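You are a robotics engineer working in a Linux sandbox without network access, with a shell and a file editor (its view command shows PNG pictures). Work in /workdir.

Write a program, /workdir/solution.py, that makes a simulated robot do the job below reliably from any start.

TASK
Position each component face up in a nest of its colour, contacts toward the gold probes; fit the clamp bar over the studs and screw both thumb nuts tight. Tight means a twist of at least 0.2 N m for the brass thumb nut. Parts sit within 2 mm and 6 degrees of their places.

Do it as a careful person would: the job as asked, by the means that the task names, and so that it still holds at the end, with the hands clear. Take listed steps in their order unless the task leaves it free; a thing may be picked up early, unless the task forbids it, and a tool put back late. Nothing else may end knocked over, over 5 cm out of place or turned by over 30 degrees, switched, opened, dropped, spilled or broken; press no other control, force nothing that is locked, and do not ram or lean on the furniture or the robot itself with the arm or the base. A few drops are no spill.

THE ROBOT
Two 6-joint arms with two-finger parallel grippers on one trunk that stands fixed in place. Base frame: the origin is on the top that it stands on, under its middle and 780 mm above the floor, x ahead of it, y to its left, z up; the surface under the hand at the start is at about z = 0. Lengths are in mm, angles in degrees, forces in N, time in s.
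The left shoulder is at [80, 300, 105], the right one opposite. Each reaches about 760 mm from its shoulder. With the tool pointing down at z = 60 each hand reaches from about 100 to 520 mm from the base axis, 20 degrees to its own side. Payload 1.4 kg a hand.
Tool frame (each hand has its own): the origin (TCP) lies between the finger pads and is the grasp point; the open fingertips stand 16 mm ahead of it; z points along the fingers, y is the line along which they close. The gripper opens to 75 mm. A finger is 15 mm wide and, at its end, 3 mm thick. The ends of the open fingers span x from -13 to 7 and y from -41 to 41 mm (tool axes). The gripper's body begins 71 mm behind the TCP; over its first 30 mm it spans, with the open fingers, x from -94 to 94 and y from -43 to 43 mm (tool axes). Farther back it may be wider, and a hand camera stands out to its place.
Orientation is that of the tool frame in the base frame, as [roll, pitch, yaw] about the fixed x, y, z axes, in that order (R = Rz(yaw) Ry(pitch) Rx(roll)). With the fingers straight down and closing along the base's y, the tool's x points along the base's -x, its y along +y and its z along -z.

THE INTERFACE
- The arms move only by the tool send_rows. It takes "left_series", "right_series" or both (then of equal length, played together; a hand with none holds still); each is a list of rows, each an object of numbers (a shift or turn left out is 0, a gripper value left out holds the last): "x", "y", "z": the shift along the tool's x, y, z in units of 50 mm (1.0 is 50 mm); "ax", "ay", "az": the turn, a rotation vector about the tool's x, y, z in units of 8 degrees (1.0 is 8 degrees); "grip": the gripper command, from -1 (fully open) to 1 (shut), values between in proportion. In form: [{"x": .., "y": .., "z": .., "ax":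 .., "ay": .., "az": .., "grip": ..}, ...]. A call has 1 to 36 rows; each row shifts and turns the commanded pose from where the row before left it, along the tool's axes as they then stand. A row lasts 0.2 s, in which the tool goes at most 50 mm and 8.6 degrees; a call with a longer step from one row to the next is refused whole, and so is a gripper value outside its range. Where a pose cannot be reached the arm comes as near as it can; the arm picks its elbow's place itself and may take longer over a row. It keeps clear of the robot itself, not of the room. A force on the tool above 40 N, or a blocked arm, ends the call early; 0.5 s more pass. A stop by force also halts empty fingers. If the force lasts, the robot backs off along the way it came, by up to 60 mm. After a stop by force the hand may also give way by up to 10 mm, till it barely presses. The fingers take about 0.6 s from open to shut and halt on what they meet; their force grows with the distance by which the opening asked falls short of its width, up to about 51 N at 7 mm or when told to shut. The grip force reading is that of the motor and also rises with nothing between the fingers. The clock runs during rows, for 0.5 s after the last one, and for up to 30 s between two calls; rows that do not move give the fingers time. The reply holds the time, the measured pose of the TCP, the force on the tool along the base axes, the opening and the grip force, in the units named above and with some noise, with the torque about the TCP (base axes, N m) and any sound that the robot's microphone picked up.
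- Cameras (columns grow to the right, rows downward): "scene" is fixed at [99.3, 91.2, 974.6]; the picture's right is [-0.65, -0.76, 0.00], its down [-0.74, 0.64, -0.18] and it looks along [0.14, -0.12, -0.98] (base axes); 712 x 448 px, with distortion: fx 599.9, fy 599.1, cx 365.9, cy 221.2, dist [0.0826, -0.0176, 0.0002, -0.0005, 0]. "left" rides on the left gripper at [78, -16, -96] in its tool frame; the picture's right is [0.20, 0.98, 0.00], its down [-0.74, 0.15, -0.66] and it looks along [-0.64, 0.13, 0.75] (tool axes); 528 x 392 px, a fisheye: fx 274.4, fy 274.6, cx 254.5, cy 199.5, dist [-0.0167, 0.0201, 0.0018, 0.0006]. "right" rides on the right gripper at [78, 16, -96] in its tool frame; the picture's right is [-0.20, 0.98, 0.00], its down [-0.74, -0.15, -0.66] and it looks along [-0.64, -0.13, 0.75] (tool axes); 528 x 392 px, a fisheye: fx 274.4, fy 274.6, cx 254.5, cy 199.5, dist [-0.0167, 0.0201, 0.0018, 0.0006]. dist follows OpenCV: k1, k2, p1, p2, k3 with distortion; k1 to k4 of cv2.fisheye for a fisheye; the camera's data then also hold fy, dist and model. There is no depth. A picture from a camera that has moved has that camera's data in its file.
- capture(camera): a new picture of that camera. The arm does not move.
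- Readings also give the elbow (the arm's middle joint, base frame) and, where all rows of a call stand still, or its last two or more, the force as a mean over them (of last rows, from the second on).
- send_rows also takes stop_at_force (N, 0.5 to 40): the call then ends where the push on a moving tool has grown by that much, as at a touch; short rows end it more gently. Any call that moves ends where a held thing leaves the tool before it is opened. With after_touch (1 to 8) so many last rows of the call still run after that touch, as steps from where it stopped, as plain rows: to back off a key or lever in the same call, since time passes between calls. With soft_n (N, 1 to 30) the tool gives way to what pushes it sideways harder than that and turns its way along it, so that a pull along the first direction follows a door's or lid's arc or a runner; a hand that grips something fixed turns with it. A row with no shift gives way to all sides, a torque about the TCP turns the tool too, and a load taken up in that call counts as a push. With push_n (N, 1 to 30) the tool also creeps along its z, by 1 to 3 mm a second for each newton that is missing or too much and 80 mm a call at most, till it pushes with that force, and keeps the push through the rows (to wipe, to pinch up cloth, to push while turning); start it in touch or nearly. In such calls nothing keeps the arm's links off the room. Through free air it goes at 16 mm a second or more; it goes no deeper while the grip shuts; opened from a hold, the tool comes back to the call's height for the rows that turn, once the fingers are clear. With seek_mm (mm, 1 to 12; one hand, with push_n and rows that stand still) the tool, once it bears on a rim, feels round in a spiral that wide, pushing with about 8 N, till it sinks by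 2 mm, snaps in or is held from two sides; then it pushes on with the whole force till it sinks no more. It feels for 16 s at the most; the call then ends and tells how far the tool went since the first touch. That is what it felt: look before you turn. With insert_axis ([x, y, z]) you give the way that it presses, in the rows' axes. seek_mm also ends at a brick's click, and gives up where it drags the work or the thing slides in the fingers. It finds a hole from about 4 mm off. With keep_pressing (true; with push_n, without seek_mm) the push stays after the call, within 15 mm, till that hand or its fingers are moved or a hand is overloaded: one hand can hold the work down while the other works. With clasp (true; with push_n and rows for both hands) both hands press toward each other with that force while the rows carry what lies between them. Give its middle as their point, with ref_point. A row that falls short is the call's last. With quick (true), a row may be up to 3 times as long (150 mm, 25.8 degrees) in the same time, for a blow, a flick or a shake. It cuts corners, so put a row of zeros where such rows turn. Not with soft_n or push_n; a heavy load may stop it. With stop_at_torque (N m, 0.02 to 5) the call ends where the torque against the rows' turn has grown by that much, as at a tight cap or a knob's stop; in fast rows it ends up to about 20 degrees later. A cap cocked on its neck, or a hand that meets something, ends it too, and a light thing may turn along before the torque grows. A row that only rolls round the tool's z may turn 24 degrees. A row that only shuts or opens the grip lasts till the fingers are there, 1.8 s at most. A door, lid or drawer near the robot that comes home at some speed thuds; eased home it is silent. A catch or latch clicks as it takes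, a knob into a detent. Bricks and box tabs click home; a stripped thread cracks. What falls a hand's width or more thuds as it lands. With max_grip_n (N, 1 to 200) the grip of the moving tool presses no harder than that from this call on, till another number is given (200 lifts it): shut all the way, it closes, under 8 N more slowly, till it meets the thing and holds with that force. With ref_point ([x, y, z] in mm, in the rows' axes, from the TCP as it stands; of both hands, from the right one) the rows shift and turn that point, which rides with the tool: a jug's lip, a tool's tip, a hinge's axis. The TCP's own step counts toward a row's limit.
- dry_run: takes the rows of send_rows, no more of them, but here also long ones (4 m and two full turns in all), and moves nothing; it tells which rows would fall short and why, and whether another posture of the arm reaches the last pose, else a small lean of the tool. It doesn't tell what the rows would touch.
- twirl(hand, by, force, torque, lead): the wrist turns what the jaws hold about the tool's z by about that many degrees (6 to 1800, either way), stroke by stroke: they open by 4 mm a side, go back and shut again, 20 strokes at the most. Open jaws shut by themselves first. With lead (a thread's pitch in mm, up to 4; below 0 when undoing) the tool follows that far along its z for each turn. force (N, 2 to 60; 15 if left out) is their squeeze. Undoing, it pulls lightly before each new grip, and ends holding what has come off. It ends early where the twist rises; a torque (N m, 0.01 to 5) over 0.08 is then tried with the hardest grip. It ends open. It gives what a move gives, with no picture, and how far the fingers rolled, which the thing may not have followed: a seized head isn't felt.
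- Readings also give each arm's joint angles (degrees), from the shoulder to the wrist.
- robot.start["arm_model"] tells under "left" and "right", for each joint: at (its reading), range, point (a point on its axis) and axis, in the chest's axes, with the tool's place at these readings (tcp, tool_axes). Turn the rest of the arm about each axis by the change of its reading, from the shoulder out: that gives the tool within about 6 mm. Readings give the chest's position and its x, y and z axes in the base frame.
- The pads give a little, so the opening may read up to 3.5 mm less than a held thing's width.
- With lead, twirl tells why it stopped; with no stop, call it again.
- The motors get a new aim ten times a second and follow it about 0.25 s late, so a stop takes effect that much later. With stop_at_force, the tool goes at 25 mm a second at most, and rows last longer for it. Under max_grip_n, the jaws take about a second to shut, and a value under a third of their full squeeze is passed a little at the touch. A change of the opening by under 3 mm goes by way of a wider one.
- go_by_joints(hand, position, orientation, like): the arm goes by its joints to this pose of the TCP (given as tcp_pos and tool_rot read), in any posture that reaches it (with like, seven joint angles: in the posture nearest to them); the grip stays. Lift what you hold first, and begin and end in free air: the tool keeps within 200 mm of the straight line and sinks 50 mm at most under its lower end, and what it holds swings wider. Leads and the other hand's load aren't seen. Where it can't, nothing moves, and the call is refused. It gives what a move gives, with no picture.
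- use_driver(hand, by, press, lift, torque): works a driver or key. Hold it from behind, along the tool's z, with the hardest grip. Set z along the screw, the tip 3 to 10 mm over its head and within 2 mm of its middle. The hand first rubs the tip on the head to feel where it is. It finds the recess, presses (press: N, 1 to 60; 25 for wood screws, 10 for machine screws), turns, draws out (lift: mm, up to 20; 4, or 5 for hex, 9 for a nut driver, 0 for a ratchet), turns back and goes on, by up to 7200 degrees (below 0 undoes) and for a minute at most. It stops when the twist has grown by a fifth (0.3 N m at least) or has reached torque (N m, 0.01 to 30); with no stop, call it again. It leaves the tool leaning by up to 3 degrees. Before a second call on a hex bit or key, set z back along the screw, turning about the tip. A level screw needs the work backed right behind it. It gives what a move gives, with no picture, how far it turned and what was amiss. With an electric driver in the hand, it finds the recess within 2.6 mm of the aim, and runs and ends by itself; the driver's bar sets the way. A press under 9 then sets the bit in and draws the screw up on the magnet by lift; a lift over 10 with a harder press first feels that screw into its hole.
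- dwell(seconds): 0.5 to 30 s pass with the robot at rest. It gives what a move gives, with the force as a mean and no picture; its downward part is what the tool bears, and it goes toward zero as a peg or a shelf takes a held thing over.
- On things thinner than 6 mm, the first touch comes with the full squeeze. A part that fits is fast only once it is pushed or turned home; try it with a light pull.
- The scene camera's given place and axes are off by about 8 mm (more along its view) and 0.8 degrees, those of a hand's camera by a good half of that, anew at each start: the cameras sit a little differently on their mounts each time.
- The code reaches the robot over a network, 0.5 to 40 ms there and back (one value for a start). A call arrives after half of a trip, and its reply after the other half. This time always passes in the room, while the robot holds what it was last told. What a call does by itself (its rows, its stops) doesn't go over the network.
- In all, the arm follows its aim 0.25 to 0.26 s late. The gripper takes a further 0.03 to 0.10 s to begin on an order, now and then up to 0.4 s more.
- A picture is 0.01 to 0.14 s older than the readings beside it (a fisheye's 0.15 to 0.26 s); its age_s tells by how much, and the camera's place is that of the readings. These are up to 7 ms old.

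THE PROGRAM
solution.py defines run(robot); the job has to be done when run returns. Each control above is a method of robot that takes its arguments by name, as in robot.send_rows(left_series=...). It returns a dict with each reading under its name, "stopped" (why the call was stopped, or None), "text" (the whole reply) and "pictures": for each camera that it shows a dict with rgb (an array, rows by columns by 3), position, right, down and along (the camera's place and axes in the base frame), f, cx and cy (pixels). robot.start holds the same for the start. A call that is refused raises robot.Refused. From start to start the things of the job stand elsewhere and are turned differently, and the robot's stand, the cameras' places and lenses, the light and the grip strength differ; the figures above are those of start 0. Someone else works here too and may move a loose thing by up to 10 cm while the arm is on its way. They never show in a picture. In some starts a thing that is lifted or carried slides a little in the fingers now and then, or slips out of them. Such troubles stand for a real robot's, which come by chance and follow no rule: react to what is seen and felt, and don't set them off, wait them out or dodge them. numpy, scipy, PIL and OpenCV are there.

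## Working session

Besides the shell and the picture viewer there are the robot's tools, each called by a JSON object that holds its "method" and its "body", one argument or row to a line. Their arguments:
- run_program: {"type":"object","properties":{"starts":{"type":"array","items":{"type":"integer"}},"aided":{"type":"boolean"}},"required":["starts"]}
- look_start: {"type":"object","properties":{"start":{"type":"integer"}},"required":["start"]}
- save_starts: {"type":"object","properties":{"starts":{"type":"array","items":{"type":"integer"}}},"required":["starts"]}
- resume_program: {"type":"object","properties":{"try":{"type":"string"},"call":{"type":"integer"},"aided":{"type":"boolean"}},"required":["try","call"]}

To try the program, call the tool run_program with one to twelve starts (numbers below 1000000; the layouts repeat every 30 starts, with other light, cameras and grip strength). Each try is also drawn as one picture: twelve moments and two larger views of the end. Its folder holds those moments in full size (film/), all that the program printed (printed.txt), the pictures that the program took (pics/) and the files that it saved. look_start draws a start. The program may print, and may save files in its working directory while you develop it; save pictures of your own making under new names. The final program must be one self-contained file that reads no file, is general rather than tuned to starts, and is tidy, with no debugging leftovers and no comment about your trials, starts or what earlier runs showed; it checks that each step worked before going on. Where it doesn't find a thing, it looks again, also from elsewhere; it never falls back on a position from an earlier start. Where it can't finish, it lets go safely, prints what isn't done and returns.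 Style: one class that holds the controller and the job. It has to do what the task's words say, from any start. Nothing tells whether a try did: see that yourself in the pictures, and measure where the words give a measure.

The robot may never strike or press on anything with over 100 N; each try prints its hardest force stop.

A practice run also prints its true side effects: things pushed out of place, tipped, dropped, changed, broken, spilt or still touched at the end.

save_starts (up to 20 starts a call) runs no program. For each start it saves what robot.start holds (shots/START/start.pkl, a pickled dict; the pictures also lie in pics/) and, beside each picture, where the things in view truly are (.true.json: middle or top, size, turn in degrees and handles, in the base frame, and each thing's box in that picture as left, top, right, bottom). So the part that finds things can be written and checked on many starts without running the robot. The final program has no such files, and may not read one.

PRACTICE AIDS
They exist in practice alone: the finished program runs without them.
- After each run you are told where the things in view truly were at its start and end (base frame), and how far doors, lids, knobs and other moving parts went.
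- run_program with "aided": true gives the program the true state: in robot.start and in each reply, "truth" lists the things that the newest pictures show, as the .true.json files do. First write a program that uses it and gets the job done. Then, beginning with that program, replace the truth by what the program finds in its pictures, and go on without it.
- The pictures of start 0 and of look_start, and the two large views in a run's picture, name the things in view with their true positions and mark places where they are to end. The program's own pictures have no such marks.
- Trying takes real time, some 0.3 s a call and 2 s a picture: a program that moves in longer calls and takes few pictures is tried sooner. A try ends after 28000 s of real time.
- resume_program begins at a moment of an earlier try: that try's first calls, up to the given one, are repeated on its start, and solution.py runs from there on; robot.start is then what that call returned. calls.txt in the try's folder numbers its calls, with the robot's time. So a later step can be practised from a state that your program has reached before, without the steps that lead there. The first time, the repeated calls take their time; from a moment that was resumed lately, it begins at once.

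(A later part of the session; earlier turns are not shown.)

```bash
cd /workdir && cat src/b_parts.py src/c_arm.py; cat dev/harness.py; cat dev/sm dev/lg
```

```text
# ---------------------------------------------------------------------------------- parts

def hull_points(kind):
    """Points whose convex hull is the part."""
    if kind != "nut":
        return corners(SIZE[kind])
    return np.concatenate([circle(16) * r + z * UP for r, z in HUB + HEAD])


def at_rest(view, kind, frame):
    """A loose part's fitted pose, made level if it nearly is, and drawn nearer if it is in the table.

    So is any component, whose label looks a little smaller than it is.
    """
    frame = pose(*frame[:3, 3], rz=yaw_of(frame)) if tilt_of(frame) < 4 else frame
    sight = view.pose[:3, 3] - frame[:3, 3]
    sunk = max(2.2 * (kind == "component"), -5.0 - apply(frame, hull_points(kind))[:, 2].min())
    return pose(*sight * sunk / sight[2]) @ frame


def pixels_within(view, rim, share):
    """The pixels inside a rim of world points, or None if less than a share of them show the room."""
    hull = cv2.convexHull(np.round(pixels(view, rim)).astype(np.int32))
    spots = np.argwhere(cv2.fillConvexPoly(np.zeros_like(view.free), hull, 1) & view.free)[:, ::-1]
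    return spots if len(spots) > max(80, share * cv2.contourArea(hull)) else None


def component_pattern(points, blur, eye):
    """The shapes that make up a component's top at these points, each with a colour of its own.

    They are the body, the contacts, the label with its shading, and what lies beyond three sides.
    """
    def band(axis, low, high, wall=0.0, depth=0.0):
        slope = eye[axis] / eye[2]
        low, high = low + min(slope, 0) * wall, high + max(slope, 0) * wall
        at = points[:, axis] - slope * depth
        return (erf((at - low) / blur[:, axis]) - erf((at - high) / blur[:, axis])) / 2

    length, width, height = SIZE["component"]
    x, y = points.T / width
    label = band(0, *LABEL[:2]) * band(1, -LABEL[2], LABEL[2])
    contacts = band(0, *CONTACT[:2]) * sum(band(1, at - CONTACT[2], at + CONTACT[2])
                                           for at in (-CONTACT_PITCH, 0, CONTACT_PITCH))
    along = band(0, -length, length, height, LABEL_TOP - height)
    across = band(1, -width, width, height, LABEL_TOP - height)
    shapes = [np.ones(len(x)), contacts, contacts * y]
    shapes += [label * x ** i * y ** j for i in range(3) for j in range(5 - 2 * i)]
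    for beyond, way in ((1 - across) * (y < 0), x), ((1 - across) * (y > 0), x), (across * (1 - along) * (x > 0), y):
        shapes += [beyond, beyond * way, beyond * way ** 2]
    return np.transpose(shapes)


def component_match(view, around, blur):
    """A function that tells how the pixels near a pose differ from a component at some pose."""
    length, width, _ = SIZE["component"] + blur + 0.5
    rim = [[x, y, LABEL_TOP] for x in (CONTACT[0] + 1.8, length) for y in (-width, width)]
    spots = pixels_within(view, apply(around, rim), 0.6)
    if spots is None:
        return None
    columns, rows = spots.T
    light = cv2.GaussianBlur(view.light, (0, 0), np.sqrt(blur ** 2 - LENS_BLUR ** 2) + 0.01)[rows, columns]
    top = pose(z=LABEL_TOP)
    sight, beside, below = (rays(view, spots + step) for step in ((0, 0), (1, 0), (0, 1)))
    here, beside, below = (on_plane(view, lines, around @ top) for lines in (sight, beside, below))
    widths = np.hypot(beside - here, below - here) * blur * np.sqrt(2)
    eye = apply(inv(around @ top), view.pose[:3, 3])

    def match(frame):
        pattern = component_pattern(on_plane(view, sight, frame @ top), widths, eye)
        colours = np.linalg.solve(pattern.T @ pattern + 1e-3 * np.eye(pattern.shape[1]), pattern.T @ light)
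        return (light - pattern @ colours).ravel() / np.sqrt(light.var(0).mean() + 1e-9)

    return match


def contact_contrast(view, frame, shifts=(0, 0, 0)):
    """How much whiter the dullest of a component's contacts shows than the gaps between them.

    With several shifts of the pose, it gives a value for each.
    """
    points = apply(frame, [[np.mean(CONTACT[:2]), y * CONTACT_PITCH, LABEL_TOP] for y in (-1, 0, 1, -0.5, 0.5)])
    white = sample(view.rgb, pixels(view, np.expand_dims(shifts, -2) + points)).min(-1)
    return white[..., :3].min(-1) - white[..., 3:].mean(-1)


def bar_outline():
    """The bar's sides and holes, and a little of its ends, which are easily taken for the plate's."""
    size = SIZE["bar"]
    sides = rectangle(size[2] * UP, size, np.linspace(-0.92, 0.92, 24))[48:]
    ends = rectangle(size[2] * UP, size, np.linspace(-0.8, 0.8, 5))[:10]
    holes = [flat_outline(circle(20) * BAR_HOLE + [x, 0, size[2]], -circle(20), unit(np.ones(3)))
             for x in (-STUD_X, STUD_X)]
    return np.concatenate([sides, ends] + holes)


def brass_share(view, spots):
    """How much of each pixel is brass, with the blur at its edges unmixed."""
    (left, top), (right, bottom) = spots.min(0), spots.max(0) + 1
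    light = view.light[top:bottom, left:right]
    mask = colour_mask(view.rgb[top:bottom, left:right], "brass")
    disc = cv2.getStructuringElement(cv2.MORPH_ELLIPSE, (5, 5))
    inner, outer = cv2.erode(mask, disc), cv2.erode(1 - mask, disc)
    brass, other = (cv2.GaussianBlur(light * region[..., None], (0, 0), 2)
                    / (cv2.GaussianBlur(region * 1.0, (0, 0), 2)[..., None] + 1e-9) for region in (inner, outer))
    share = ((light - other) * (brass - other)).sum(-1) / (((brass - other) ** 2).sum(-1) + 1e-9)
    return np.clip(share, inner, 1 - outer)[spots[:, 1] - top, spots[:, 0] - left]


def nut_match(view, around, blur):
    """A function that tells how the pixels near a pose differ from a nut at some pose."""
    radius, _, top = SIZE["nut"]
    drums = [np.concatenate([circle(32) * r + z * UP for r, z in rims]) for rims in (HUB, HEAD)]
    rim = apply(around, top * 0.6 * UP) + circle(16) @ view.pose[:3, :3].T * (radius + 6)
    spots = pixels_within(view, rim, 0.3)
    if spots is None:
        return None
    face = pose(z=top * (apply(inv(around), view.pose[:3, 3])[2] > 0))
    seen, ways = brass_share(view, spots), circle(32)[:, :2].T
    middle = norm(on_plane(view, rays(view, spots), around @ face), axis=1) < 2 * HOLE_RADIUS
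    if middle.any():
        light = view.light[spots[middle, 1], spots[middle, 0]].mean(-1)
        seen[middle] *= np.clip(1.6 * light / (np.percentile(light, 70) + 1e-6) - 0.4, 0, 1)
    reaches = spots @ ways

    def cover(frame, points):
        outside = (reaches - (pixels(view, apply(frame, points)) @ ways).max(0)).max(1)
        return (1 - erf(outside / blur / np.sqrt(2))) / 2

    def match(frame):
        body = np.maximum(*(cover(frame, drum) for drum in drums))
        return (seen - body * (1 - cover(frame @ face, circle(16) * HOLE_RADIUS))) * 2

    return match


def fit_part(view, kind, prior, spread):
    """A part's pose near prior, and how well the picture bears it out, from 0 to 1."""
    if kind == "bar":
        return fit_outline(view, lambda frame: bar_outline(), prior, spread)[:2]
    found = prior
    for blur, worth in ((2.5, 100), (LENS_BLUR, 1000), (LENS_BLUR, 1000)):
        match = (nut_match if kind == "nut" else component_match)(view, found, blur)
        if match is None:
            return prior, 0.0
        found = refine(match, found, prior, spread, blur / 8, rounds=5, worth=worth)
    if kind == "component" and view.on_hand and contact_contrast(view, found) < 0.02:
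        return found, 0.0
    return found, 1 - np.mean(match(found) ** 2)


def guess_components(view, colour, height):
    """Poses with the label on a patch of its colour, which on the fixture may merge with a nest."""
    guesses, mask = [], colour_mask(view.rgb, colour)
    for blob in blobs(view, colour, height + LABEL_TOP):
        if blob.short < 13 or blob.long > (29 if height < PLATE[2] else 90):
            continue
        play = blob.long // 2 - 8 if blob.long > 29 else 0
        middles = plane_grid(play, play, 1.5).reshape(-1, 3) + [*blob.centre, height]
        if play:
            middles = middles[sample(mask, pixels(view, middles[:, None] + circle(8) * 7 + LABEL_TOP * UP)).all(1)]
        turns = [pose(rz=yaw) @ pose(-np.mean(LABEL[:2])) for yaw in range(0, 360, 5) if len(middles)]
        contrast = np.array([contact_contrast(view, turn, middles) for turn in turns])
        while np.isfinite(contrast).any():
            turn, middle = np.unravel_index(contrast.argmax(), contrast.shape)
            if not play or contrast.max() > 0.05:
                guesses.append(pose(*middles[middle]) @ turns[turn])
            contrast[:, norm(middles - middles[middle], axis=1) < 15] = -np.inf
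    return guesses


def guess_nuts(view, height):
    return [pose(*blob.centre, height) for blob in blobs(view, "brass", height + 13)
            if 17 < blob.short and blob.long < 45]


def guess_bars(view, height):
    """Poses at which two dark spots on plain grey lie as far apart as the bar's holes."""
    grid = plane_grid(300, 550, 1.0) + [300, 150, height + SIZE["bar"][2]]
    spots = pixels(view, grid)
    flat = sample(view.rgb, spots)
    grey = cv2.GaussianBlur(flat.mean(-1), (0, 0), 1.2)
    ring = cv2.circle(np.zeros((17, 17), np.uint8), (8, 8), 8, 1)
    least, most = cv2.erode(grey, ring), cv2.dilate(grey, ring)
    tint = cv2.filter2D(flat, -1, ring / ring.sum())
    depth = (least - grey) / (most + 1e-3) * (tint.min(-1) > 0.72 * tint.max(-1)) * sample(view.free, spots)
    peaks = (depth > 0.12) & (depth == cv2.dilate(depth, np.ones((9, 9))))
    guesses = []
    for a, b in itertools.combinations(grid[peaks], 2):
        if abs(norm(b - a) - 2 * STUD_X) < 9:
            frame = pose(*(a + b)[:2] / 2, height, rz=np.degrees(np.arctan2(b[1] - a[1], b[0] - a[0])))
            top = sample(view.rgb, pixels(view, apply(frame, plane_grid(64, 12, 4) + 10 * UP)))
            if np.mean(top.min(-1) > 0.72 * top.max(-1)) > 0.9:
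                guesses.append(frame)
    return guesses


def guess_parts(view, kind, colour, height):
    """Rough poses of whatever in the picture could be such a part lying at this height."""
    if kind == "component":
        return guess_components(view, colour, height)
    return guess_bars(view, height) if kind == "bar" else guess_nuts(view, height)


def lying_nut(view, guess):
    """The pose and quality of a nut that may stand, be tipped over or lie on its side."""
    found, quality = fit_part(view, "nut", guess, [5, 5, 2, 0.1, 0.1, 0.1])
    if 0.5 < quality < 0.94:
        tips = [pose(z=9, rz=yaw) @ pose(ry=tilt) @ pose(z=-11) for tilt in (47, 90) for yaw in range(0, 360, 60)]
        other, better = max((fit_part(view, "nut", guess @ tip, [3, 3, 3, 12, 6, 12]) for tip in tips),
                            key=lambda pair: pair[1])
        if better > quality + 0.02:
            return other @ pose(rz=np.degrees(np.arctan2(other[2, 1], other[2, 0]))), better
    return found, quality


def locate(view, kind, guess):
    """The pose of a loose part from a rough guess, and the quality of that fit."""
    return lying_nut(view, guess) if kind == "nut" else fit_part(view, kind, guess, [5, 5, 3, 8, 8, 10])


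def bare_mask(view, ground):
    """The pixels that show nothing but table, whose colour is ground, or plain green mat."""
    smooth = cv2.GaussianBlur(view.rgb, (0, 0), 1.2) + 0.02
    like_table = (norm(unit(smooth) - unit(ground), axis=-1) < 0.09) & (norm(smooth, axis=-1) > 0.28 * norm(ground))
    hue, saturation, _ = cv2.split(cv2.cvtColor(smooth, cv2.COLOR_RGB2HSV))
    like_mat = (np.abs(hue - 148) < 22) & (np.abs(saturation - 0.3) < 0.15) & (colour_mask(view.rgb, "green") == 0)
    contrast = cv2.morphologyEx(np.log(smooth), cv2.MORPH_GRADIENT, np.ones((3, 3))).max(-1)
    return ((like_table | like_mat) & (contrast < 0.11)).astype(np.uint8) & view.free


def low_mask(view, ground, known):
    """The pixels that show no big thing other than the known solids."""
    things = masked(view, known).free & (1 - bare_mask(view, ground))
    things = cv2.morphologyEx(things, cv2.MORPH_OPEN, cv2.getStructuringElement(cv2.MORPH_ELLIPSE, (7, 7)))
    _, labels, stats, _ = cv2.connectedComponentsWithStats(things)
    things &= stats[labels, cv2.CC_STAT_AREA] > 2500
    return view.free & cv2.erode(1 - things, np.ones((7, 7)))


def bin_solids(view):
    """The bins as boxes, each on the ground that its silhouette covers at both foot and rim.

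    What that lacks to a bin's size is added on the camera's side, where shade hides the foot.
    """
    solids = []
    for blob in (each for colour in BIN_COLOURS for each in blobs(view, colour, BIN[2])):
        if blob.short < 45 or blob.long < 80 or blob.fill < 0.45:
            continue
        foot, rim = (cv2.convexHull(on_plane(view, rays(view, blob.contour), pose(z=z)).astype(np.float32))
                     for z in (BIN[2] / 4, BIN[2]))
        area, ground = cv2.intersectConvexConvex(foot, rim)
        if area > 0:
            centre, sides, angle = cv2.minAreaRect(ground)
            frame = pose(*centre, rz=angle + 90 * (sides[0] < sides[1]))
            size = np.array([max(sides) / 2, min(sides) / 2, BIN[2]])
            lack = np.clip(BIN - size, 0, 11)
            toward = np.sign(apply(inv(frame), view.pose[:3, 3]))
            solids.append(apply(frame, corners(size + lack) + lack * toward))
    return solids


# ----------------------------------------------------------------------------------- arms
# The robot's readings and commands follow its nominal model. An arm's errors (24 numbers: base
# pose, joint offsets, joint give per N m, tool pose) lead from those to the true pose.

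def make_arm(start, hand):
    model, chest = start["arm_model"][hand], np.array(start["chest position"])
    moving = np.any(model["axis"], axis=1)
    home = pose(*chest + model["tcp"])
    home[:3, :3] = Rotation.from_matrix(np.transpose(model["tool_axes"])).as_matrix()
    command = read_pose(start, hand)
    return Record(hand=hand, moving=moving, home=home, command=command, parked=False,
                  at=np.array(model["at"])[moving], limits=np.array(model["range"])[moving],
                  points=np.array(model["point"])[moving] + chest, axes=unit(np.array(model["axis"])[moving]),
                  mount=inv(command) @ given_pose(start["pictures"][hand]), balance=1.0,
                  errors=np.zeros(24), calibrated=False)


def read_pose(reading, hand):
    frame = pose(*reading[hand + "_tcp_pos"])
    frame[:3, :3] = Rotation.from_euler("xyz", reading[hand + "_tool_rot"], degrees=True).as_matrix()
    return frame


def turn_about(point, axis, angle):
    result = pose(0, 0, 0, *np.multiply(axis, angle))
    result[:3, 3] = point - result[:3, :3] @ point
    return result


def pointing_down(x=0.0, y=0.0, z=0.0, yaw=0.0):
    """A tool pose with the fingers straight down and the camera looking along yaw."""
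    return pose(x, y, z, rz=yaw) @ pose(ry=180)


def bearing(arm, point):
    x, y = point[:2] - arm.points[0, :2]
    return np.degrees(np.arctan2(y, x))


def distance(arm, point):
    return norm(point[:2] - arm.points[0, :2])


def forward(arm, joints):
    """The nominal tool pose, with a point and the direction of each joint's axis."""
    moved, points, axes = np.eye(4), [], []
    for point, axis, angle in zip(arm.points, arm.axes, joints - arm.at):
        points.append(apply(moved, point))
        axes.append(moved[:3, :3] @ axis)
        moved = moved @ turn_about(point, axis, angle)
    return moved @ arm.home, np.array(points), np.array(axes)


def inverse(arm, tool):
    """Joint angles for a nominal tool pose, and how far they are from a limit (below 0: no reach)."""
    wrist = apply(tool @ inv(arm.home), arm.points[-1])
    joints = np.array([bearing(arm, wrist) * arm.axes[0, 2], 10, 95, 70, 90, 0])
    joints[-1] = unpose(inv(forward(arm, joints)[0]) @ tool)[5] * (arm.axes[-1] @ arm.home[:3, 2])
    for _ in range(12):
        now, points, axes = forward(arm, joints)
        miss = np.r_[wrist - points[-1], unpose(tool @ inv(now))[3:]]
        if norm(miss) < 0.01:
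            joints = wrap(joints)
            spare = np.r_[joints - arm.limits[:, 0], arm.limits[:, 1] - joints, joints[2] - STRAIGHT_ELBOW]
            return joints, spare.min()
        slopes = np.c_[np.radians(np.cross(axes, points[-1] - points)), axes]
        step = np.linalg.solve(slopes @ slopes.T + 1e-4 * np.eye(6), slopes @ miss)
        joints = joints + step * min(1.0, 30 / np.abs(step).max())
    return joints, -90.0


def posture(arm, tool):
    """A nominal tool pose with the joints' axes and the torque that gravity puts on them."""
    _, points, axes = forward(arm, inverse(arm, tool)[0])
    centres = np.array([points[1:3].mean(0), points[2:4].mean(0), points[4], apply(tool, [10, 0, -100])])
    weights = np.outer([13, 10, 8, 8], -UP) / 1000
    torques = [np.cross(centres - point, weights)[first:].sum(0) @ axis
               for point, axis, first in zip(points, axes, (0, 0, 1, 2, 3, 3))]
    return Record(tool=tool, points=points, axes=axes, torques=np.array(torques))


def true_pose(stance, errors):
    base, offsets, give, tool = errors.reshape(4, 6)
    moved = pose(*base)
    for point, axis, angle in zip(stance.points, stance.axes, offsets + give * stance.torques):
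        moved = moved @ turn_about(point, axis, angle)
    return moved @ stance.tool @ pose(*tool)


def nominal_pose(arm, goal):
    """The nominal tool pose at which the tool truly stands at goal."""
    tool = goal
    for _ in range(3):
        tool = tool @ inv(true_pose(posture(arm, tool), arm.errors)) @ goal
    return tool


def reach_margin(arm, goal):
    """How many degrees the joints have to spare with the tool at a true pose."""
    return inverse(arm, nominal_pose(arm, goal))[1] if distance(arm, goal[:3, 3]) < 620 else -90.0


def fit_errors(sightings):
    """An arm's errors from pairs of a posture and the true tool pose that was seen in it."""
    spread = np.r_[[25, 25, 2, 0.15, 0.15, 1], [3] * 6, [0.4] * 6, [1, 1, 1, 0.3, 0.3, 0.3]]

    def residuals(scaled):
        misses = [unpose(inv(seen) @ true_pose(stance, scaled * spread)) for stance, seen in sightings]
        return np.r_[np.ravel(np.divide(misses, [0.5, 0.5, 0.5, 0.2, 0.2, 0.15])), scaled]

    return least_squares(residuals, np.zeros(24), loss="soft_l1", max_nfev=40).x * spread
import lib, pickle, traceback, time, copy
from lib import *
class Recorder:
    def __init__(s,robot):
        s.robot=robot;s.start=robot.start;s.Refused=robot.Refused;s.calls=[];s.truth={};s.npic=0;s.n=0
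    def __getattr__(s,name):
        def f(**kw):
            try: r=getattr(s.robot,name)(**kw)
            except s.robot.Refused as e:
                s.n+=1;s.calls.append((name,kw,('refused',str(e))));lib.log('REFUSED',name,e);raise
            s.n+=1
            q=dict(r);q['pictures']={k:{a:b for a,b in p.items() if a!='rgb'} for k,p in r.get('pictures',{}).items()}
            s.calls.append((name,kw,q))
            if 'time' in r: s.time=r['time']
            if r.get('truth'): s.truth=r['truth']
            return r
        return f
def harness(robot,main):
    out=open('out.txt','w');rec=Recorder(robot);rec.time=0;t0=time.time()
    def log(*a,**k): print('[%d %.0f]'%(rec.n,rec.time),*a,file=out,flush=True,**k)
    lib.log=log;lib.mark=checkpoint
    try: main(rec)
    except Exception: traceback.print_exc(file=out);traceback.print_exc()
    log('real',round(time.time()-t0),'cpu',round(time.process_time()))
    pickle.dump(dict(start=robot.start,calls=rec.calls),open('log.pkl','wb'))
def checkpoint(job,name):
    d={k:v for k,v in vars(job).items() if k!='robot' and (k!='scene' or name=='cal')};pickle.dump(d,open(f'cp_{name}.pkl','wb'));lib.log('CHECKPOINT',name)
def restore(robot,path):
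    job=Job.__new__(Job);vars(job).update(pickle.load(open(path,'rb')));job.robot=robot;return job
#!/bin/sh
# sm RUN... : one line per part
for r in "$@"; do for d in /workdir/runs/$r*; do echo "== $(basename $d)"; grep -E "DROP|FIT|TROUBLE|STOP|JIGGLE|chosen|AIM|  spot|real|Error|SYNC|twist" $d/out.txt | sed -E 's/^\[([0-9]+) [0-9]+\] +(FIT|TROUBLE|STOP)/\1 \2/; s/^\[[0-9]+ [0-9]+\] +//; s/; the commanded.*//; s/stopped in row//; s/component//; s/SYNC.*/S/; s/AIM .*/A/; s/JIGGLE/J/; s/chosen \((.*), \(.*/\1/; s/[ ,]+/ /g; s/spot \[ ?([-0-9]+)\. ([-0-9]+)\..*/spot \1 \2/; s/TROUBLE (seating a [a-z]+|tightening a thumb nut|fitting the clamp bar)/!!/' | tr -d "'" | awk '/FIT/ {printf "\n"} {printf "%s|", $0}'; echo; done; done
#!/bin/sh
# lg RUN lo hi [exclude]
awk -F'[][ ]' -v a=$2 -v b=$3 '$2>=a && $2<=b' /workdir/runs/$1/out.txt | grep -v "${4:-zzzz}" | cut -c1-${W:-150}
```

```bash
cd /workdir && for d in runs/031* runs/033*; do grep -E "FIT|  width" $d/out.txt | awk '/FIT/ {k=$NF} /width/ {printf "%s:%s ", substr(k,1,3), $4}'; echo; done; cat solution.py
```

```text
com:23.1 com:23.1 com:23.1 com:25.1 com:23.1 com:23.1 com:23.1 com:23.1 bar:39.6 nut:24.8 nut:24.8 
com:31.6 com:23.2 com:23.2 com:23.0 com:23.2 com:23.2 com:23.2 com:25.4 com:23.2 com:23.2 bar:39.4 bar:39.4 nut:24.6 nut:24.6 
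com:23.2 com:23.2 com:23.2 com:23.2 com:23.0 com:23.2 com:23.2 com:23.2 bar:39.5 nut:24.5 nut:24.8 
com:23.2 com:23.2 com:23.2 com:23.2 com:23.2 com:23.2 com:23.2 com:23.2 bar:39.6 nut:24.8 nut:24.8 nut:24.4 
com:23.2 com:23.2 com:23.2 com:23.2 com:25.4 com:23.2 com:23.2 bar:39.4 nut:24.5 nut:24.8 nut:24.5 nut:24.5 
com:23.4 com:23.0 com:23.0 com:23.4 com:23.0 com:23.4 com:23.0 bar:39.6 nut:24.5 nut:24.5 nut:24.5 
com:23.0 com:23.3 com:23.3 com:23.3 com:23.3 com:23.3 com:23.3 bar:39.6 nut:24.7 nut:24.7 
com:23.3 com:23.0 com:23.3 com:23.3 com:23.3 com:23.3 com:25.0 com:23.3 bar:39.5 nut:24.7 nut:24.4 
com:23.3 com:23.3 com:23.3 com:23.3 com:23.3 com:24.8 com:23.3 bar:39.6 nut:24.8 nut:24.4 
com:23.2 com:23.2 com:25.0 com:23.2 com:23.2 com:23.2 com:23.2 bar:39.5 nut:24.5 nut:24.8 
com:23.2 com:25.2 com:23.3 com:23.3 com:23.3 com:23.3 com:24.7 com:23.2 bar:39.5 nut:25.0 nut:24.6 
com:33.3 com:25.2 com:23.3 com:23.3 com:23.3 com:23.3 com:23.3 com:23.3 bar:39.6 nut:24.8 nut:24.8 nut:24.4 
import sys
sys.path.insert(0,'/workdir/dev')
from harness import *
def run(robot): harness(robot,lib.run)
```

{"method": "run_program", "body": {
  "starts": [32,34,38,39,45,48],
  "aided": true
}}

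```text
start 32: the program ran to its end; ended at 925 s after 823 calls; force stops 2, the hardest at 40 N; side effects: none; picture: runs/034_start32/film.png
truly, at the start (base frame, mm): test fixture middle [235.0, 120.0, 28.0], turned -27.0 degrees; red component middle [211.0, 270.0, 7.0], turned 137.0 degrees; blue component middle [250.0, 414.0, 7.0], turned -125.0 degrees; yellow component middle [329.0, 255.0, 7.0], turned 97.0 degrees; blue component middle [331.0, 400.0, 7.0], turned -73.0 degrees; yellow component middle [398.0, 214.0, 3.0], turned -139.0 degrees; red component middle [270.0, 348.0, 7.0], turned 122.0 degrees; clamp bar middle [390.0, 348.0, 9.0], turned -90.0 degrees; brass thumb nut middle [227.0, 490.0, 9.0], turned 154.0 degrees; brass thumb nut middle [270.0, 240.0, 11.0], turned 179.0 degrees; air hose middle [439.0, -333.0, 82.0]; finished component middle [401.0, -307.0, 27.0], turned -90.0 degrees; finished component middle [401.0, -274.0, 27.0], turned -91.0 degrees; finished component middle [444.0, -306.0, 27.0], turned -91.0 degrees; finished component middle [358.0, -241.0, 27.0], turned -88.0 degrees; finished component middle [444.0, -240.0, 27.0], turned -88.0 degrees
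truly, at the end (base frame, mm): test fixture middle [235.0, 120.0, 28.0], turned -27.0 degrees; red component middle [187.0, 118.0, 29.0], turned 153.0 degrees; blue component middle [208.0, 159.0, 29.0], turned -27.0 degrees; yellow component middle [245.0, 140.0, 29.0], turned -27.0 degrees; blue component middle [225.0, 100.0, 29.0], turned 153.0 degrees; yellow component middle [262.0, 80.0, 29.0], turned 153.0 degrees; red component middle [283.0, 121.0, 29.0], turned -27.0 degrees; clamp bar middle [235.0, 119.0, 38.0], turned 153.0 degrees; brass thumb nut middle [263.0, 519.0, 9.0], turned 118.0 degrees; brass thumb nut middle [303.0, 85.0, 51.0], turned 104.0 degrees; hex key middle [225.0, -440.0, 3.0], turned -75.0 degrees; pliers middle [217.0, -631.0, 8.0], turned -86.0 degrees; parts mat middle [301.0, 341.0, 2.0], turned -90.0 degrees; pressure knob middle [350.0, -630.0, 112.0], turned to 200.0 degrees (shut 0.0, open 280.0); good bin middle [372.0, 491.0, 30.0], turned -83.0 degrees; reject bin middle [360.0, 641.0, 30.0], turned -91.0 degrees
truly, parts that move: pressure knob turns from 0 (shut) to 280 (open) degrees: 200 at the start, 200 to 200 on the way, 200 at the end; first near bristle tuft turns from 0 (shut) to 50 (open) degrees: 0 at the start, 0 to 0 on the way, 0 at the end; first near bristle tips slides from 0 (shut) to 28 (open) mm: -0 at the start, -0 to -0 on the way, -0 at the end; first left bristle tuft turns from 0 (shut) to 50 (open) degrees: 0 at the start, 0 to 0 on the way, 0 at the end; parts scale tare button slides from 0 (shut) to 2 (open) mm: -0 at the start, -0 to -0 on the way, -0 at the end
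tightening a thumb nut: it is not in the fingers
tightening a thumb nut: the hand did not get to it
tightening a thumb nut: it is no longer where it was seen
tightening a thumb nut: it is not in the fingers
tightening a thumb nut: it is no longer where it was seen
tightening a thumb nut: it is not in the fingers
Not done: tightening a thumb nut.

start 34: the program ran to its end; ended at 879 s after 732 calls; force stops 0; side effects: none; picture: runs/034_start34/film.png
truly, at the start (base frame, mm): test fixture middle [345.0, -103.0, 28.0], turned 92.0 degrees; red component middle [222.0, 182.0, 7.0], turned 116.0 degrees; blue component middle [214.0, 348.0, 3.0], turned -134.0 degrees; yellow component middle [361.0, 49.0, 3.0], turned 23.0 degrees; blue component middle [272.0, 140.0, 7.0], turned -102.0 degrees; yellow component middle [253.0, 257.0, 7.0], turned -146.0 degrees; red component middle [308.0, 40.0, 3.0], turned -100.0 degrees; clamp bar middle [390.0, 198.0, 9.0], turned -90.0 degrees; brass thumb nut middle [306.0, 261.0, 13.0], turned -65.0 degrees; brass thumb nut middle [343.0, 207.0, 13.0], turned 88.0 degrees; finished component middle [401.0, -325.0, 27.0], turned -90.0 degrees; finished component middle [358.0, -325.0, 27.0], turned -89.0 degrees; finished component middle [444.0, -324.0, 27.0], turned -90.0 degrees; finished component middle [401.0, -358.0, 27.0], turned -89.0 degrees; good bin middle [360.0, 360.0, 30.0], turned -88.0 degrees; finished component middle [444.0, -357.0, 27.0], turned -89.0 degrees
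truly, at the end (base frame, mm): test fixture middle [345.0, -103.0, 28.0], turned 92.0 degrees; red component middle [321.0, -61.0, 29.0], turned 92.0 degrees; blue component middle [368.0, -102.0, 29.0], turned -87.0 degrees; yellow component middle [366.0, -60.0, 29.0], turned -87.0 degrees; blue component middle [324.0, -146.0, 29.0], turned 93.0 degrees; yellow component middle [323.0, -103.0, 29.0], turned 92.0 degrees; red component middle [143.0, -117.0, 3.0], turned 1.0 degrees; clamp bar middle [390.0, 198.0, 9.0], turned -90.0 degrees; brass thumb nut middle [306.0, 261.0, 13.0], turned -65.0 degrees; brass thumb nut middle [343.0, 207.0, 13.0], turned 88.0 degrees; batch card middle [235.0, -185.0, 0.0], turned -87.0 degrees; reject bin middle [360.0, 490.0, 30.0], turned -90.0 degrees; finished component middle [358.0, -325.0, 27.0], turned -89.0 degrees; good bin middle [360.0, 360.0, 30.0], turned -88.0 degrees; finished component middle [315.0, -391.0, 10.0], turned -89.0 degrees; finished component middle [401.0, -325.0, 27.0], turned -90.0 degrees
truly, parts that move: first near bristle tuft turns from 0 (shut) to 50 (open) degrees: 0 at the start, -36.8 to 0.1 on the way, -0 at the end; first near bristle tips slides from 0 (shut) to 28 (open) mm: -0 at the start, -0 to -0 on the way, -0 at the end; first left bristle tuft turns from 0 (shut) to 50 (open) degrees: 0 at the start, 0 to 0 on the way, -0 at the end; first left bristle tips slides from 0 (shut) to 28 (open) mm: -0 at the start, -0 to -0 on the way, -0 at the end; second near bristle tuft turns from 0 (shut) to 50 (open) degrees: -0 at the start, -4.6 to 0.3 on the way, 0.1 at the end; second near bristle tips slides from 0 (shut) to 28 (open) mm: -0 at the start, -0 to 6.2 on the way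, -0 at the end
seating a red component: something is in the way of the hand
seating a red component: the hand did not get to it
seating a red component: it has shifted in the fingers
seating a red component: something is in the way of the hand
seating a red component: it has shifted in the fingers
seating a red component: something is in the way of the hand
Not done: seating a red component, checking the components, fitting the clamp bar, tightening a thumb nut, tightening a thumb nut.

start 38: the program ran to its end; ended at 1131 s after 864 calls; force stops 0; side effects: none; picture: runs/034_start38/film.png
truly, at the start (base frame, mm): test fixture middle [183.0, -65.0, 28.0], turned 146.0 degrees; red component middle [172.0, 129.0, 7.0], turned -143.0 degrees; blue component middle [222.0, 100.0, 7.0], turned 109.0 degrees; yellow component middle [170.0, 188.0, 7.0], turned 43.0 degrees; blue component middle [333.0, -29.0, 3.0], turned -12.0 degrees; yellow component middle [281.0, 69.0, 7.0], turned -179.0 degrees; red component middle [174.0, 85.0, 7.0], turned -100.0 degrees; clamp bar middle [340.0, 148.0, 9.0], turned -90.0 degrees; brass thumb nut middle [269.0, 220.0, 13.0], turned 39.0 degrees; brass thumb nut middle [271.0, 139.0, 13.0], turned 101.0 degrees; second near bristle tuft middle [414.0, -238.0, 115.0], turned to -0.0 degrees (shut 0.0, open 50.0); parts scale tare button middle [464.0, 345.0, 19.0], slid to -0.0 (shut 0.0, open 2.0); second near bristle tips middle [414.0, -238.0, 147.0], slid to -0.0 (shut 0.0, open 28.0); finished component middle [308.0, -375.0, 27.0], turned -89.0 degrees; good bin middle [310.0, 310.0, 30.0], turned -88.0 degrees; finished component middle [351.0, -375.0, 27.0], turned -90.0 degrees
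truly, at the end (base frame, mm): test fixture middle [183.0, -65.0, 28.0], turned 146.0 degrees; red component middle [231.0, -70.0, 29.0], turned -34.0 degrees; blue component middle [205.0, -107.0, 29.0], turned 146.0 degrees; yellow component middle [161.0, -23.0, 29.0], turned -34.0 degrees; blue component middle [196.0, -47.0, 29.0], turned -34.0 degrees; yellow component middle [171.0, -84.0, 29.0], turned 145.0 degrees; red component middle [136.0, -60.0, 29.0], turned 145.0 degrees; clamp bar middle [182.0, -65.0, 38.0], turned 146.0 degrees; brass thumb nut middle [246.0, -108.0, 51.0], turned 5.0 degrees; brass thumb nut middle [120.0, -22.0, 51.0], turned -46.0 degrees; finished component middle [265.0, -441.0, 10.0], turned -89.0 degrees; upper front blister tray middle [287.0, -441.0, 26.0], turned -90.0 degrees; reject bin middle [310.0, 440.0, 30.0], turned -90.0 degrees; blister tray middle [287.0, -441.0, 9.0], turned -90.0 degrees; hex key middle [175.0, -640.0, 3.0], turned -75.0 degrees; finished component middle [308.0, -441.0, 27.0], turned -88.0 degrees
truly, parts that move: second near bristle tuft turns from 0 (shut) to 50 (open) degrees: -0 at the start, -0 to -0 on the way, -0 at the end; parts scale tare button slides from 0 (shut) to 2 (open) mm: -0 at the start, -0 to -0 on the way, -0 at the end; second near bristle tips slides from 0 (shut) to 28 (open) mm: -0 at the start, -0 to -0 on the way, -0 at the end; first near bristle tips slides from 0 (shut) to 28 (open) mm: -0 at the start, -0 to -0 on the way, -0 at the end; first left bristle tips slides from 0 (shut) to 28 (open) mm: -0 at the start, -0 to -0 on the way, -0 at the end; first near bristle tuft turns from 0 (shut) to 50 (open) degrees: 0 at the start, 0 to 0 on the way,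 0 at the end; first left bristle tuft turns from 0 (shut) to 50 (open) degrees: 0 at the start, 0 to 0 on the way, 0 at the end
seating a blue component: it is no longer where it was seen
tightening a thumb nut: there is no room to put it down
Done.

start 39: the program ran to its end; ended at 1016 s after 793 calls; force stops 0; side effects: none; picture: runs/034_start39/film.png
truly, at the start (base frame, mm): test fixture middle [228.0, -68.0, 28.0], turned -91.0 degrees; red component middle [185.0, 253.0, 6.0], turned -80.0 degrees; blue component middle [256.0, 211.0, 7.0], turned -14.0 degrees; yellow component middle [160.0, 146.0, 7.0], turned 73.0 degrees; blue component middle [162.0, 65.0, 7.0], turned 101.0 degrees; yellow component middle [265.0, 75.0, 7.0], turned 83.0 degrees; red component middle [220.0, 148.0, 7.0], turned 122.0 degrees; clamp bar middle [340.0, 148.0, 9.0], turned -90.0 degrees; brass thumb nut middle [358.0, -17.0, 9.0], turned 7.0 degrees; brass thumb nut middle [276.0, 165.0, 13.0], turned 13.0 degrees; parts scale tare button middle [464.0, 345.0, 19.0], slid to -0.0 (shut 0.0, open 2.0); good bin middle [310.0, 310.0, 30.0], turned -88.0 degrees; second near bristle tuft middle [414.0, -238.0, 115.0], turned to -0.0 degrees (shut 0.0, open 50.0); finished component middle [308.0, -375.0, 27.0], turned -89.0 degrees; second near bristle tips middle [414.0, -238.0, 147.0], slid to -0.0 (shut 0.0, open 28.0); finished component middle [351.0, -375.0, 27.0], turned -90.0 degrees
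truly, at the end (base frame, mm): test fixture middle [228.0, -68.0, 28.0], turned -91.0 degrees; red component middle [206.0, -26.0, 29.0], turned 89.0 degrees; blue component middle [206.0, -67.0, 29.0], turned 89.0 degrees; yellow component middle [205.0, -109.0, 29.0], turned 89.0 degrees; blue component middle [251.0, -26.0, 29.0], turned -91.0 degrees; yellow component middle [250.0, -69.0, 29.0], turned -91.0 degrees; red component middle [249.0, -110.0, 29.0], turned -91.0 degrees; clamp bar middle [228.0, -69.0, 38.0], turned -91.0 degrees; brass thumb nut middle [229.0, 8.0, 51.0], turned -15.0 degrees; brass thumb nut middle [226.0, -144.0, 51.0], turned -66.0 degrees; finished component middle [265.0, -441.0, 10.0], turned -89.0 degrees; upper front blister tray middle [287.0, -441.0, 26.0], turned -90.0 degrees; blister tray middle [287.0, -441.0, 9.0], turned -90.0 degrees; hex key middle [175.0, -640.0, 3.0], turned -75.0 degrees; finished component middle [308.0, -441.0, 27.0], turned -88.0 degrees; reject bin middle [310.0, 440.0, 30.0], turned -90.0 degrees
truly, parts that move: parts scale tare button slides from 0 (shut) to 2 (open) mm: -0 at the start, -0 to -0 on the way, -0 at the end; second near bristle tuft turns from 0 (shut) to 50 (open) degrees: -0 at the start, -0 to -0 on the way, -0 at the end; second near bristle tips slides from 0 (shut) to 28 (open) mm: -0 at the start, -0 to -0 on the way, -0 at the end; first near bristle tuft turns from 0 (shut) to 50 (open) degrees: 0 at the start, 0 to 0 on the way, 0 at the end; first near bristle tips slides from 0 (shut) to 28 (open) mm: -0 at the start, -0 to -0 on the way, -0 at the end; first left bristle tuft turns from 0 (shut) to 50 (open) degrees: 0 at the start, 0 to 0 on the way, 0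 at the end; first left bristle tips slides from 0 (shut) to 28 (open) mm: -0 at the start, -0 to -0 on the way, -0 at the end
seating a blue component: it is no longer where it was seen
Done.

start 45: the program ran to its end; ended at 1087 s after 840 calls; force stops 0; side effects: none; picture: runs/034_start45/film.png
truly, at the start (base frame, mm): test fixture middle [285.0, -18.0, 28.0], turned -90.0 degrees; red component middle [212.0, 138.0, 7.0], turned -66.0 degrees; blue component middle [277.0, 276.0, 7.0], turned 7.0 degrees; yellow component middle [227.0, 242.0, 7.0], turned -104.0 degrees; blue component middle [392.0, 32.0, 3.0], turned 66.0 degrees; yellow component middle [334.0, 104.0, 7.0], turned 59.0 degrees; red component middle [320.0, 156.0, 7.0], turned 36.0 degrees; clamp bar middle [390.0, 198.0, 9.0], turned -90.0 degrees; brass thumb nut middle [257.0, 147.0, 13.0], turned 84.0 degrees; brass thumb nut middle [337.0, 207.0, 13.0], turned 93.0 degrees; finished component middle [401.0, -325.0, 27.0], turned -90.0 degrees; finished component middle [358.0, -325.0, 27.0], turned -89.0 degrees; finished component middle [444.0, -324.0, 27.0], turned -90.0 degrees; finished component middle [401.0, -358.0, 27.0], turned -89.0 degrees; finished component middle [444.0, -357.0, 27.0], turned -89.0 degrees; good bin middle [360.0, 360.0, 30.0], turned -88.0 degrees
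truly, at the end (base frame, mm): test fixture middle [285.0, -18.0, 28.0], turned -90.0 degrees; red component middle [308.0, -60.0, 29.0], turned -90.0 degrees; blue component middle [263.0, -18.0, 29.0], turned 90.0 degrees; yellow component middle [307.0, -18.0, 29.0], turned -90.0 degrees; blue component middle [308.0, 24.0, 29.0], turned -91.0 degrees; yellow component middle [263.0, -60.0, 29.0], turned 90.0 degrees; red component middle [263.0, 24.0, 29.0], turned 90.0 degrees; clamp bar middle [285.0, -18.0, 38.0], turned 90.0 degrees; brass thumb nut middle [285.0, 58.0, 51.0], turned -48.0 degrees; brass thumb nut middle [285.0, -94.0, 51.0], turned 32.0 degrees; hex key middle [225.0, -590.0, 3.0], turned -75.0 degrees; finished component middle [315.0, -391.0, 10.0], turned -89.0 degrees; upper front blister tray middle [337.0, -391.0, 26.0], turned -90.0 degrees; reject bin middle [360.0, 490.0, 30.0], turned -90.0 degrees; blister tray middle [337.0, -391.0, 9.0], turned -90.0 degrees; finished component middle [358.0, -391.0, 27.0], turned -88.0 degrees
truly, parts that move: first near bristle tuft turns from 0 (shut) to 50 (open) degrees: 0 at the start, 0 to 0 on the way, 0 at the end; first near bristle tips slides from 0 (shut) to 28 (open) mm: -0 at the start, -0 to -0 on the way, -0 at the end; first left bristle tuft turns from 0 (shut) to 50 (open) degrees: 0 at the start, 0 to 0 on the way, 0 at the end; first left bristle tips slides from 0 (shut) to 28 (open) mm: -0 at the start, -0 to -0 on the way, -0 at the end; second near bristle tuft turns from 0 (shut) to 50 (open) degrees: -0 at the start, -0 to -0 on the way, -0 at the end; second near bristle tips slides from 0 (shut) to 28 (open) mm: -0 at the start, -0 to -0 on the way, -0 at the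 end
seating a blue component: it is no longer where it was seen
seating a blue component: it is no longer where it was seen
seating a blue component: the hand did not get to it
seating a red component: it has shifted in the fingers
Done.

start 48: the program ran to its end; ended at 1238 s after 1025 calls; force stops 0; side effects: none; picture: runs/034_start48/film.png
truly, at the start (base frame, mm): test fixture middle [310.0, 48.0, 28.0], turned -4.0 degrees; red component middle [259.0, 237.0, 7.0], turned 27.0 degrees; blue component middle [217.0, 397.0, 3.0], turned -175.0 degrees; yellow component middle [284.0, 298.0, 7.0], turned -162.0 degrees; blue component middle [272.0, 190.0, 7.0], turned -102.0 degrees; yellow component middle [224.0, 307.0, 7.0], turned -70.0 degrees; red component middle [254.0, 353.0, 6.0], turned -18.0 degrees; clamp bar middle [390.0, 248.0, 9.0], turned -90.0 degrees; brass thumb nut middle [326.0, 230.0, 13.0], turned 81.0 degrees; brass thumb nut middle [330.0, 177.0, 13.0], turned 31.0 degrees; finished component middle [401.0, -308.0, 27.0], turned -89.0 degrees; finished component middle [401.0, -275.0, 27.0], turned -90.0 degrees; finished component middle [358.0, -275.0, 27.0], turned -89.0 degrees; finished component middle [444.0, -307.0, 27.0], turned -89.0 degrees; finished component middle [444.0, -274.0, 27.0], turned -90.0 degrees; finished component middle [358.0, -341.0, 27.0], turned -88.0 degrees
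truly, at the end (base frame, mm): test fixture middle [310.0, 48.0, 28.0], turned -4.0 degrees; red component middle [354.0, 67.0, 29.0], turned -4.0 degrees; blue component middle [270.0, 74.0, 29.0], turned -4.0 degrees; yellow component middle [351.0, 23.0, 29.0], turned 176.0 degrees; blue component middle [309.0, 26.0, 29.0], turned 176.0 degrees; yellow component middle [312.0, 71.0, 29.0], turned -4.0 degrees; red component middle [267.0, 29.0, 29.0], turned 176.0 degrees; clamp bar middle [310.0, 48.0, 38.0], turned 176.0 degrees; brass thumb nut middle [386.0, 43.0, 51.0], turned 71.0 degrees; brass thumb nut middle [235.0, 54.0, 51.0], turned -123.0 degrees; hex key middle [225.0, -540.0, 3.0], turned -75.0 degrees; finished component middle [315.0, -341.0, 10.0], turned -89.0 degrees; reject bin middle [360.0, 540.0, 30.0], turned -90.0 degrees; upper front blister tray middle [337.0, -341.0, 26.0], turned -90.0 degrees; good bin middle [357.0, 414.0, 30.0], turned -92.0 degrees; blister tray middle [337.0, -341.0, 9.0], turned -90.0 degrees
truly, parts that move: first near bristle tuft turns from 0 (shut) to 50 (open) degrees: 0 at the start, 0 to 0 on the way, 0 at the end; first near bristle tips slides from 0 (shut) to 28 (open) mm: -0 at the start, -0 to -0 on the way, -0 at the end; first left bristle tuft turns from 0 (shut) to 50 (open) degrees: 0 at the start, 0 to 0 on the way, 0 at the end; first left bristle tips slides from 0 (shut) to 28 (open) mm: -0 at the start, -0 to -0 on the way, -0 at the end; second near bristle tips slides from 0 (shut) to 28 (open) mm: -0 at the start, -0 to -0 on the way, -0 at the end; second near bristle tuft turns from 0 (shut) to 50 (open) degrees: -0 at the start, -0 to -0 on the way, -0 at the end; parts scale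 tare button slides from 0 (shut) to 2 (open) mm: -0 at the start, -0 to -0 on the way, -0 at the end
Done.
```

```bash
cd /workdir && dev/sm 034_start32 034_start34
```

```text
== 034_start32

5 FIT red |S|l 180 0 0 0 31 0.04|S|A|J|
87 FIT yellow |l 180 0 0 0 29 0.17|A|
140 FIT yellow |l 0 0 0 0 24 0.28|S|A|
191 FIT blue |l 0 0 0 0 28 0.28|A|
245 FIT blue |l 180 0 0 0 16 0.09|A|
294 FIT red |l 180 0 0 0 28 0.14|S|A|J|J|A|
370 FIT clamp bar|l 0 0 0 0 27 0.46|S|A|
410 FIT thumb nut|l 180 -30 0 0 21 0.11|spot 145 60|l 270 0 0 0 29 0.0|S|A|S|612 STOP 11 (left hand): the torque grew by the amount asked|twist [0.0 0.16 0.2 0.28 0.27 0.38 0.39 0.44 0.53]|
623 FIT thumb nut|l 120 0 0 0 31 0.12|S|652 STOP 6 (left hand): the held thing left the tool|656 !! it is not in the fingers|
659 FIT thumb nut|S|l 270 23 18 13 14 0.71|S|702 STOP 2 (left hand): the force on the tool passed its limit at 40 N (the readings are from after the stop)|702 !! the hand did not get to it|S|
707 FIT thumb nut|l 0 12 0 13 12 0.9|728 !! it is no longer where it was seen|
732 FIT thumb nut|l 120 -23 0 13 24 0.95|S|763 STOP 2 (left hand): the force on the tool passed its limit at 40 N (the readings are from after the stop)|763 !! it is not in the fingers|S|
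768 FIT thumb nut|l 270 12 0 13 12 1.0|786 !! it is no longer where it was seen|
789 FIT thumb nut|l 120 -12 -18 -13 12 0.92|819 !! it is not in the fingers|real 1471 cpu 117|
== 034_start34

5 FIT red |S|S|S|l 180 0 0 0 30 0.05|A|
80 FIT blue |r 180 0 0 0 7 0.09|S|S|A|S|
160 FIT blue |S|l 90 0 0 0 30 0.0|spot 190 -30|S|r 0 0 0 0 27 0.0|S|A|
244 FIT yellow |l 90 -15 0 0 34 0.01|spot 265 45|S|r 180 0 0 0 19 0.04|S|A|
326 FIT yellow |S|l 90 0 0 0 5 0.11|S|spot 160 75|r 0 0 0 0 23 0.0|A|
422 FIT red |S|r 0 0 0 0 15 0.07|A|461 !! something is in the way of the hand|S|spot 160 -120|
475 FIT red |r 0 -15 0 0 33 0.01|492 STOP None ["right hand out of reach approached as far as the arm can: row 1 (row 1: the arm would meet the robots body; short by 7.0 mm and 1.0 degrees)"]|492 !! the hand did not get to it|S|
497 FIT red |r 0 0 0 0 31 0.02|spot 235 -60|S|r 0 -15 0 0 27 0.0|S|A|553 !! it has shifted in the fingers|spot 160 -105|
566 FIT red |r 0 0 0 0 30 0.0|A|600 !! something is in the way of the hand|S|spot 160 -120|
614 FIT red |r 0 0 0 0 31 0.0|S|spot 235 -60|r 0 -15 0 0 27 0.0|A|670 !! it has shifted in the fingers|spot 160 -105|
683 FIT red |r 0 0 0 0 31 0.0|A|718 !! something is in the way of the hand|S|spot 160 -120|real 1278 cpu 81|
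```

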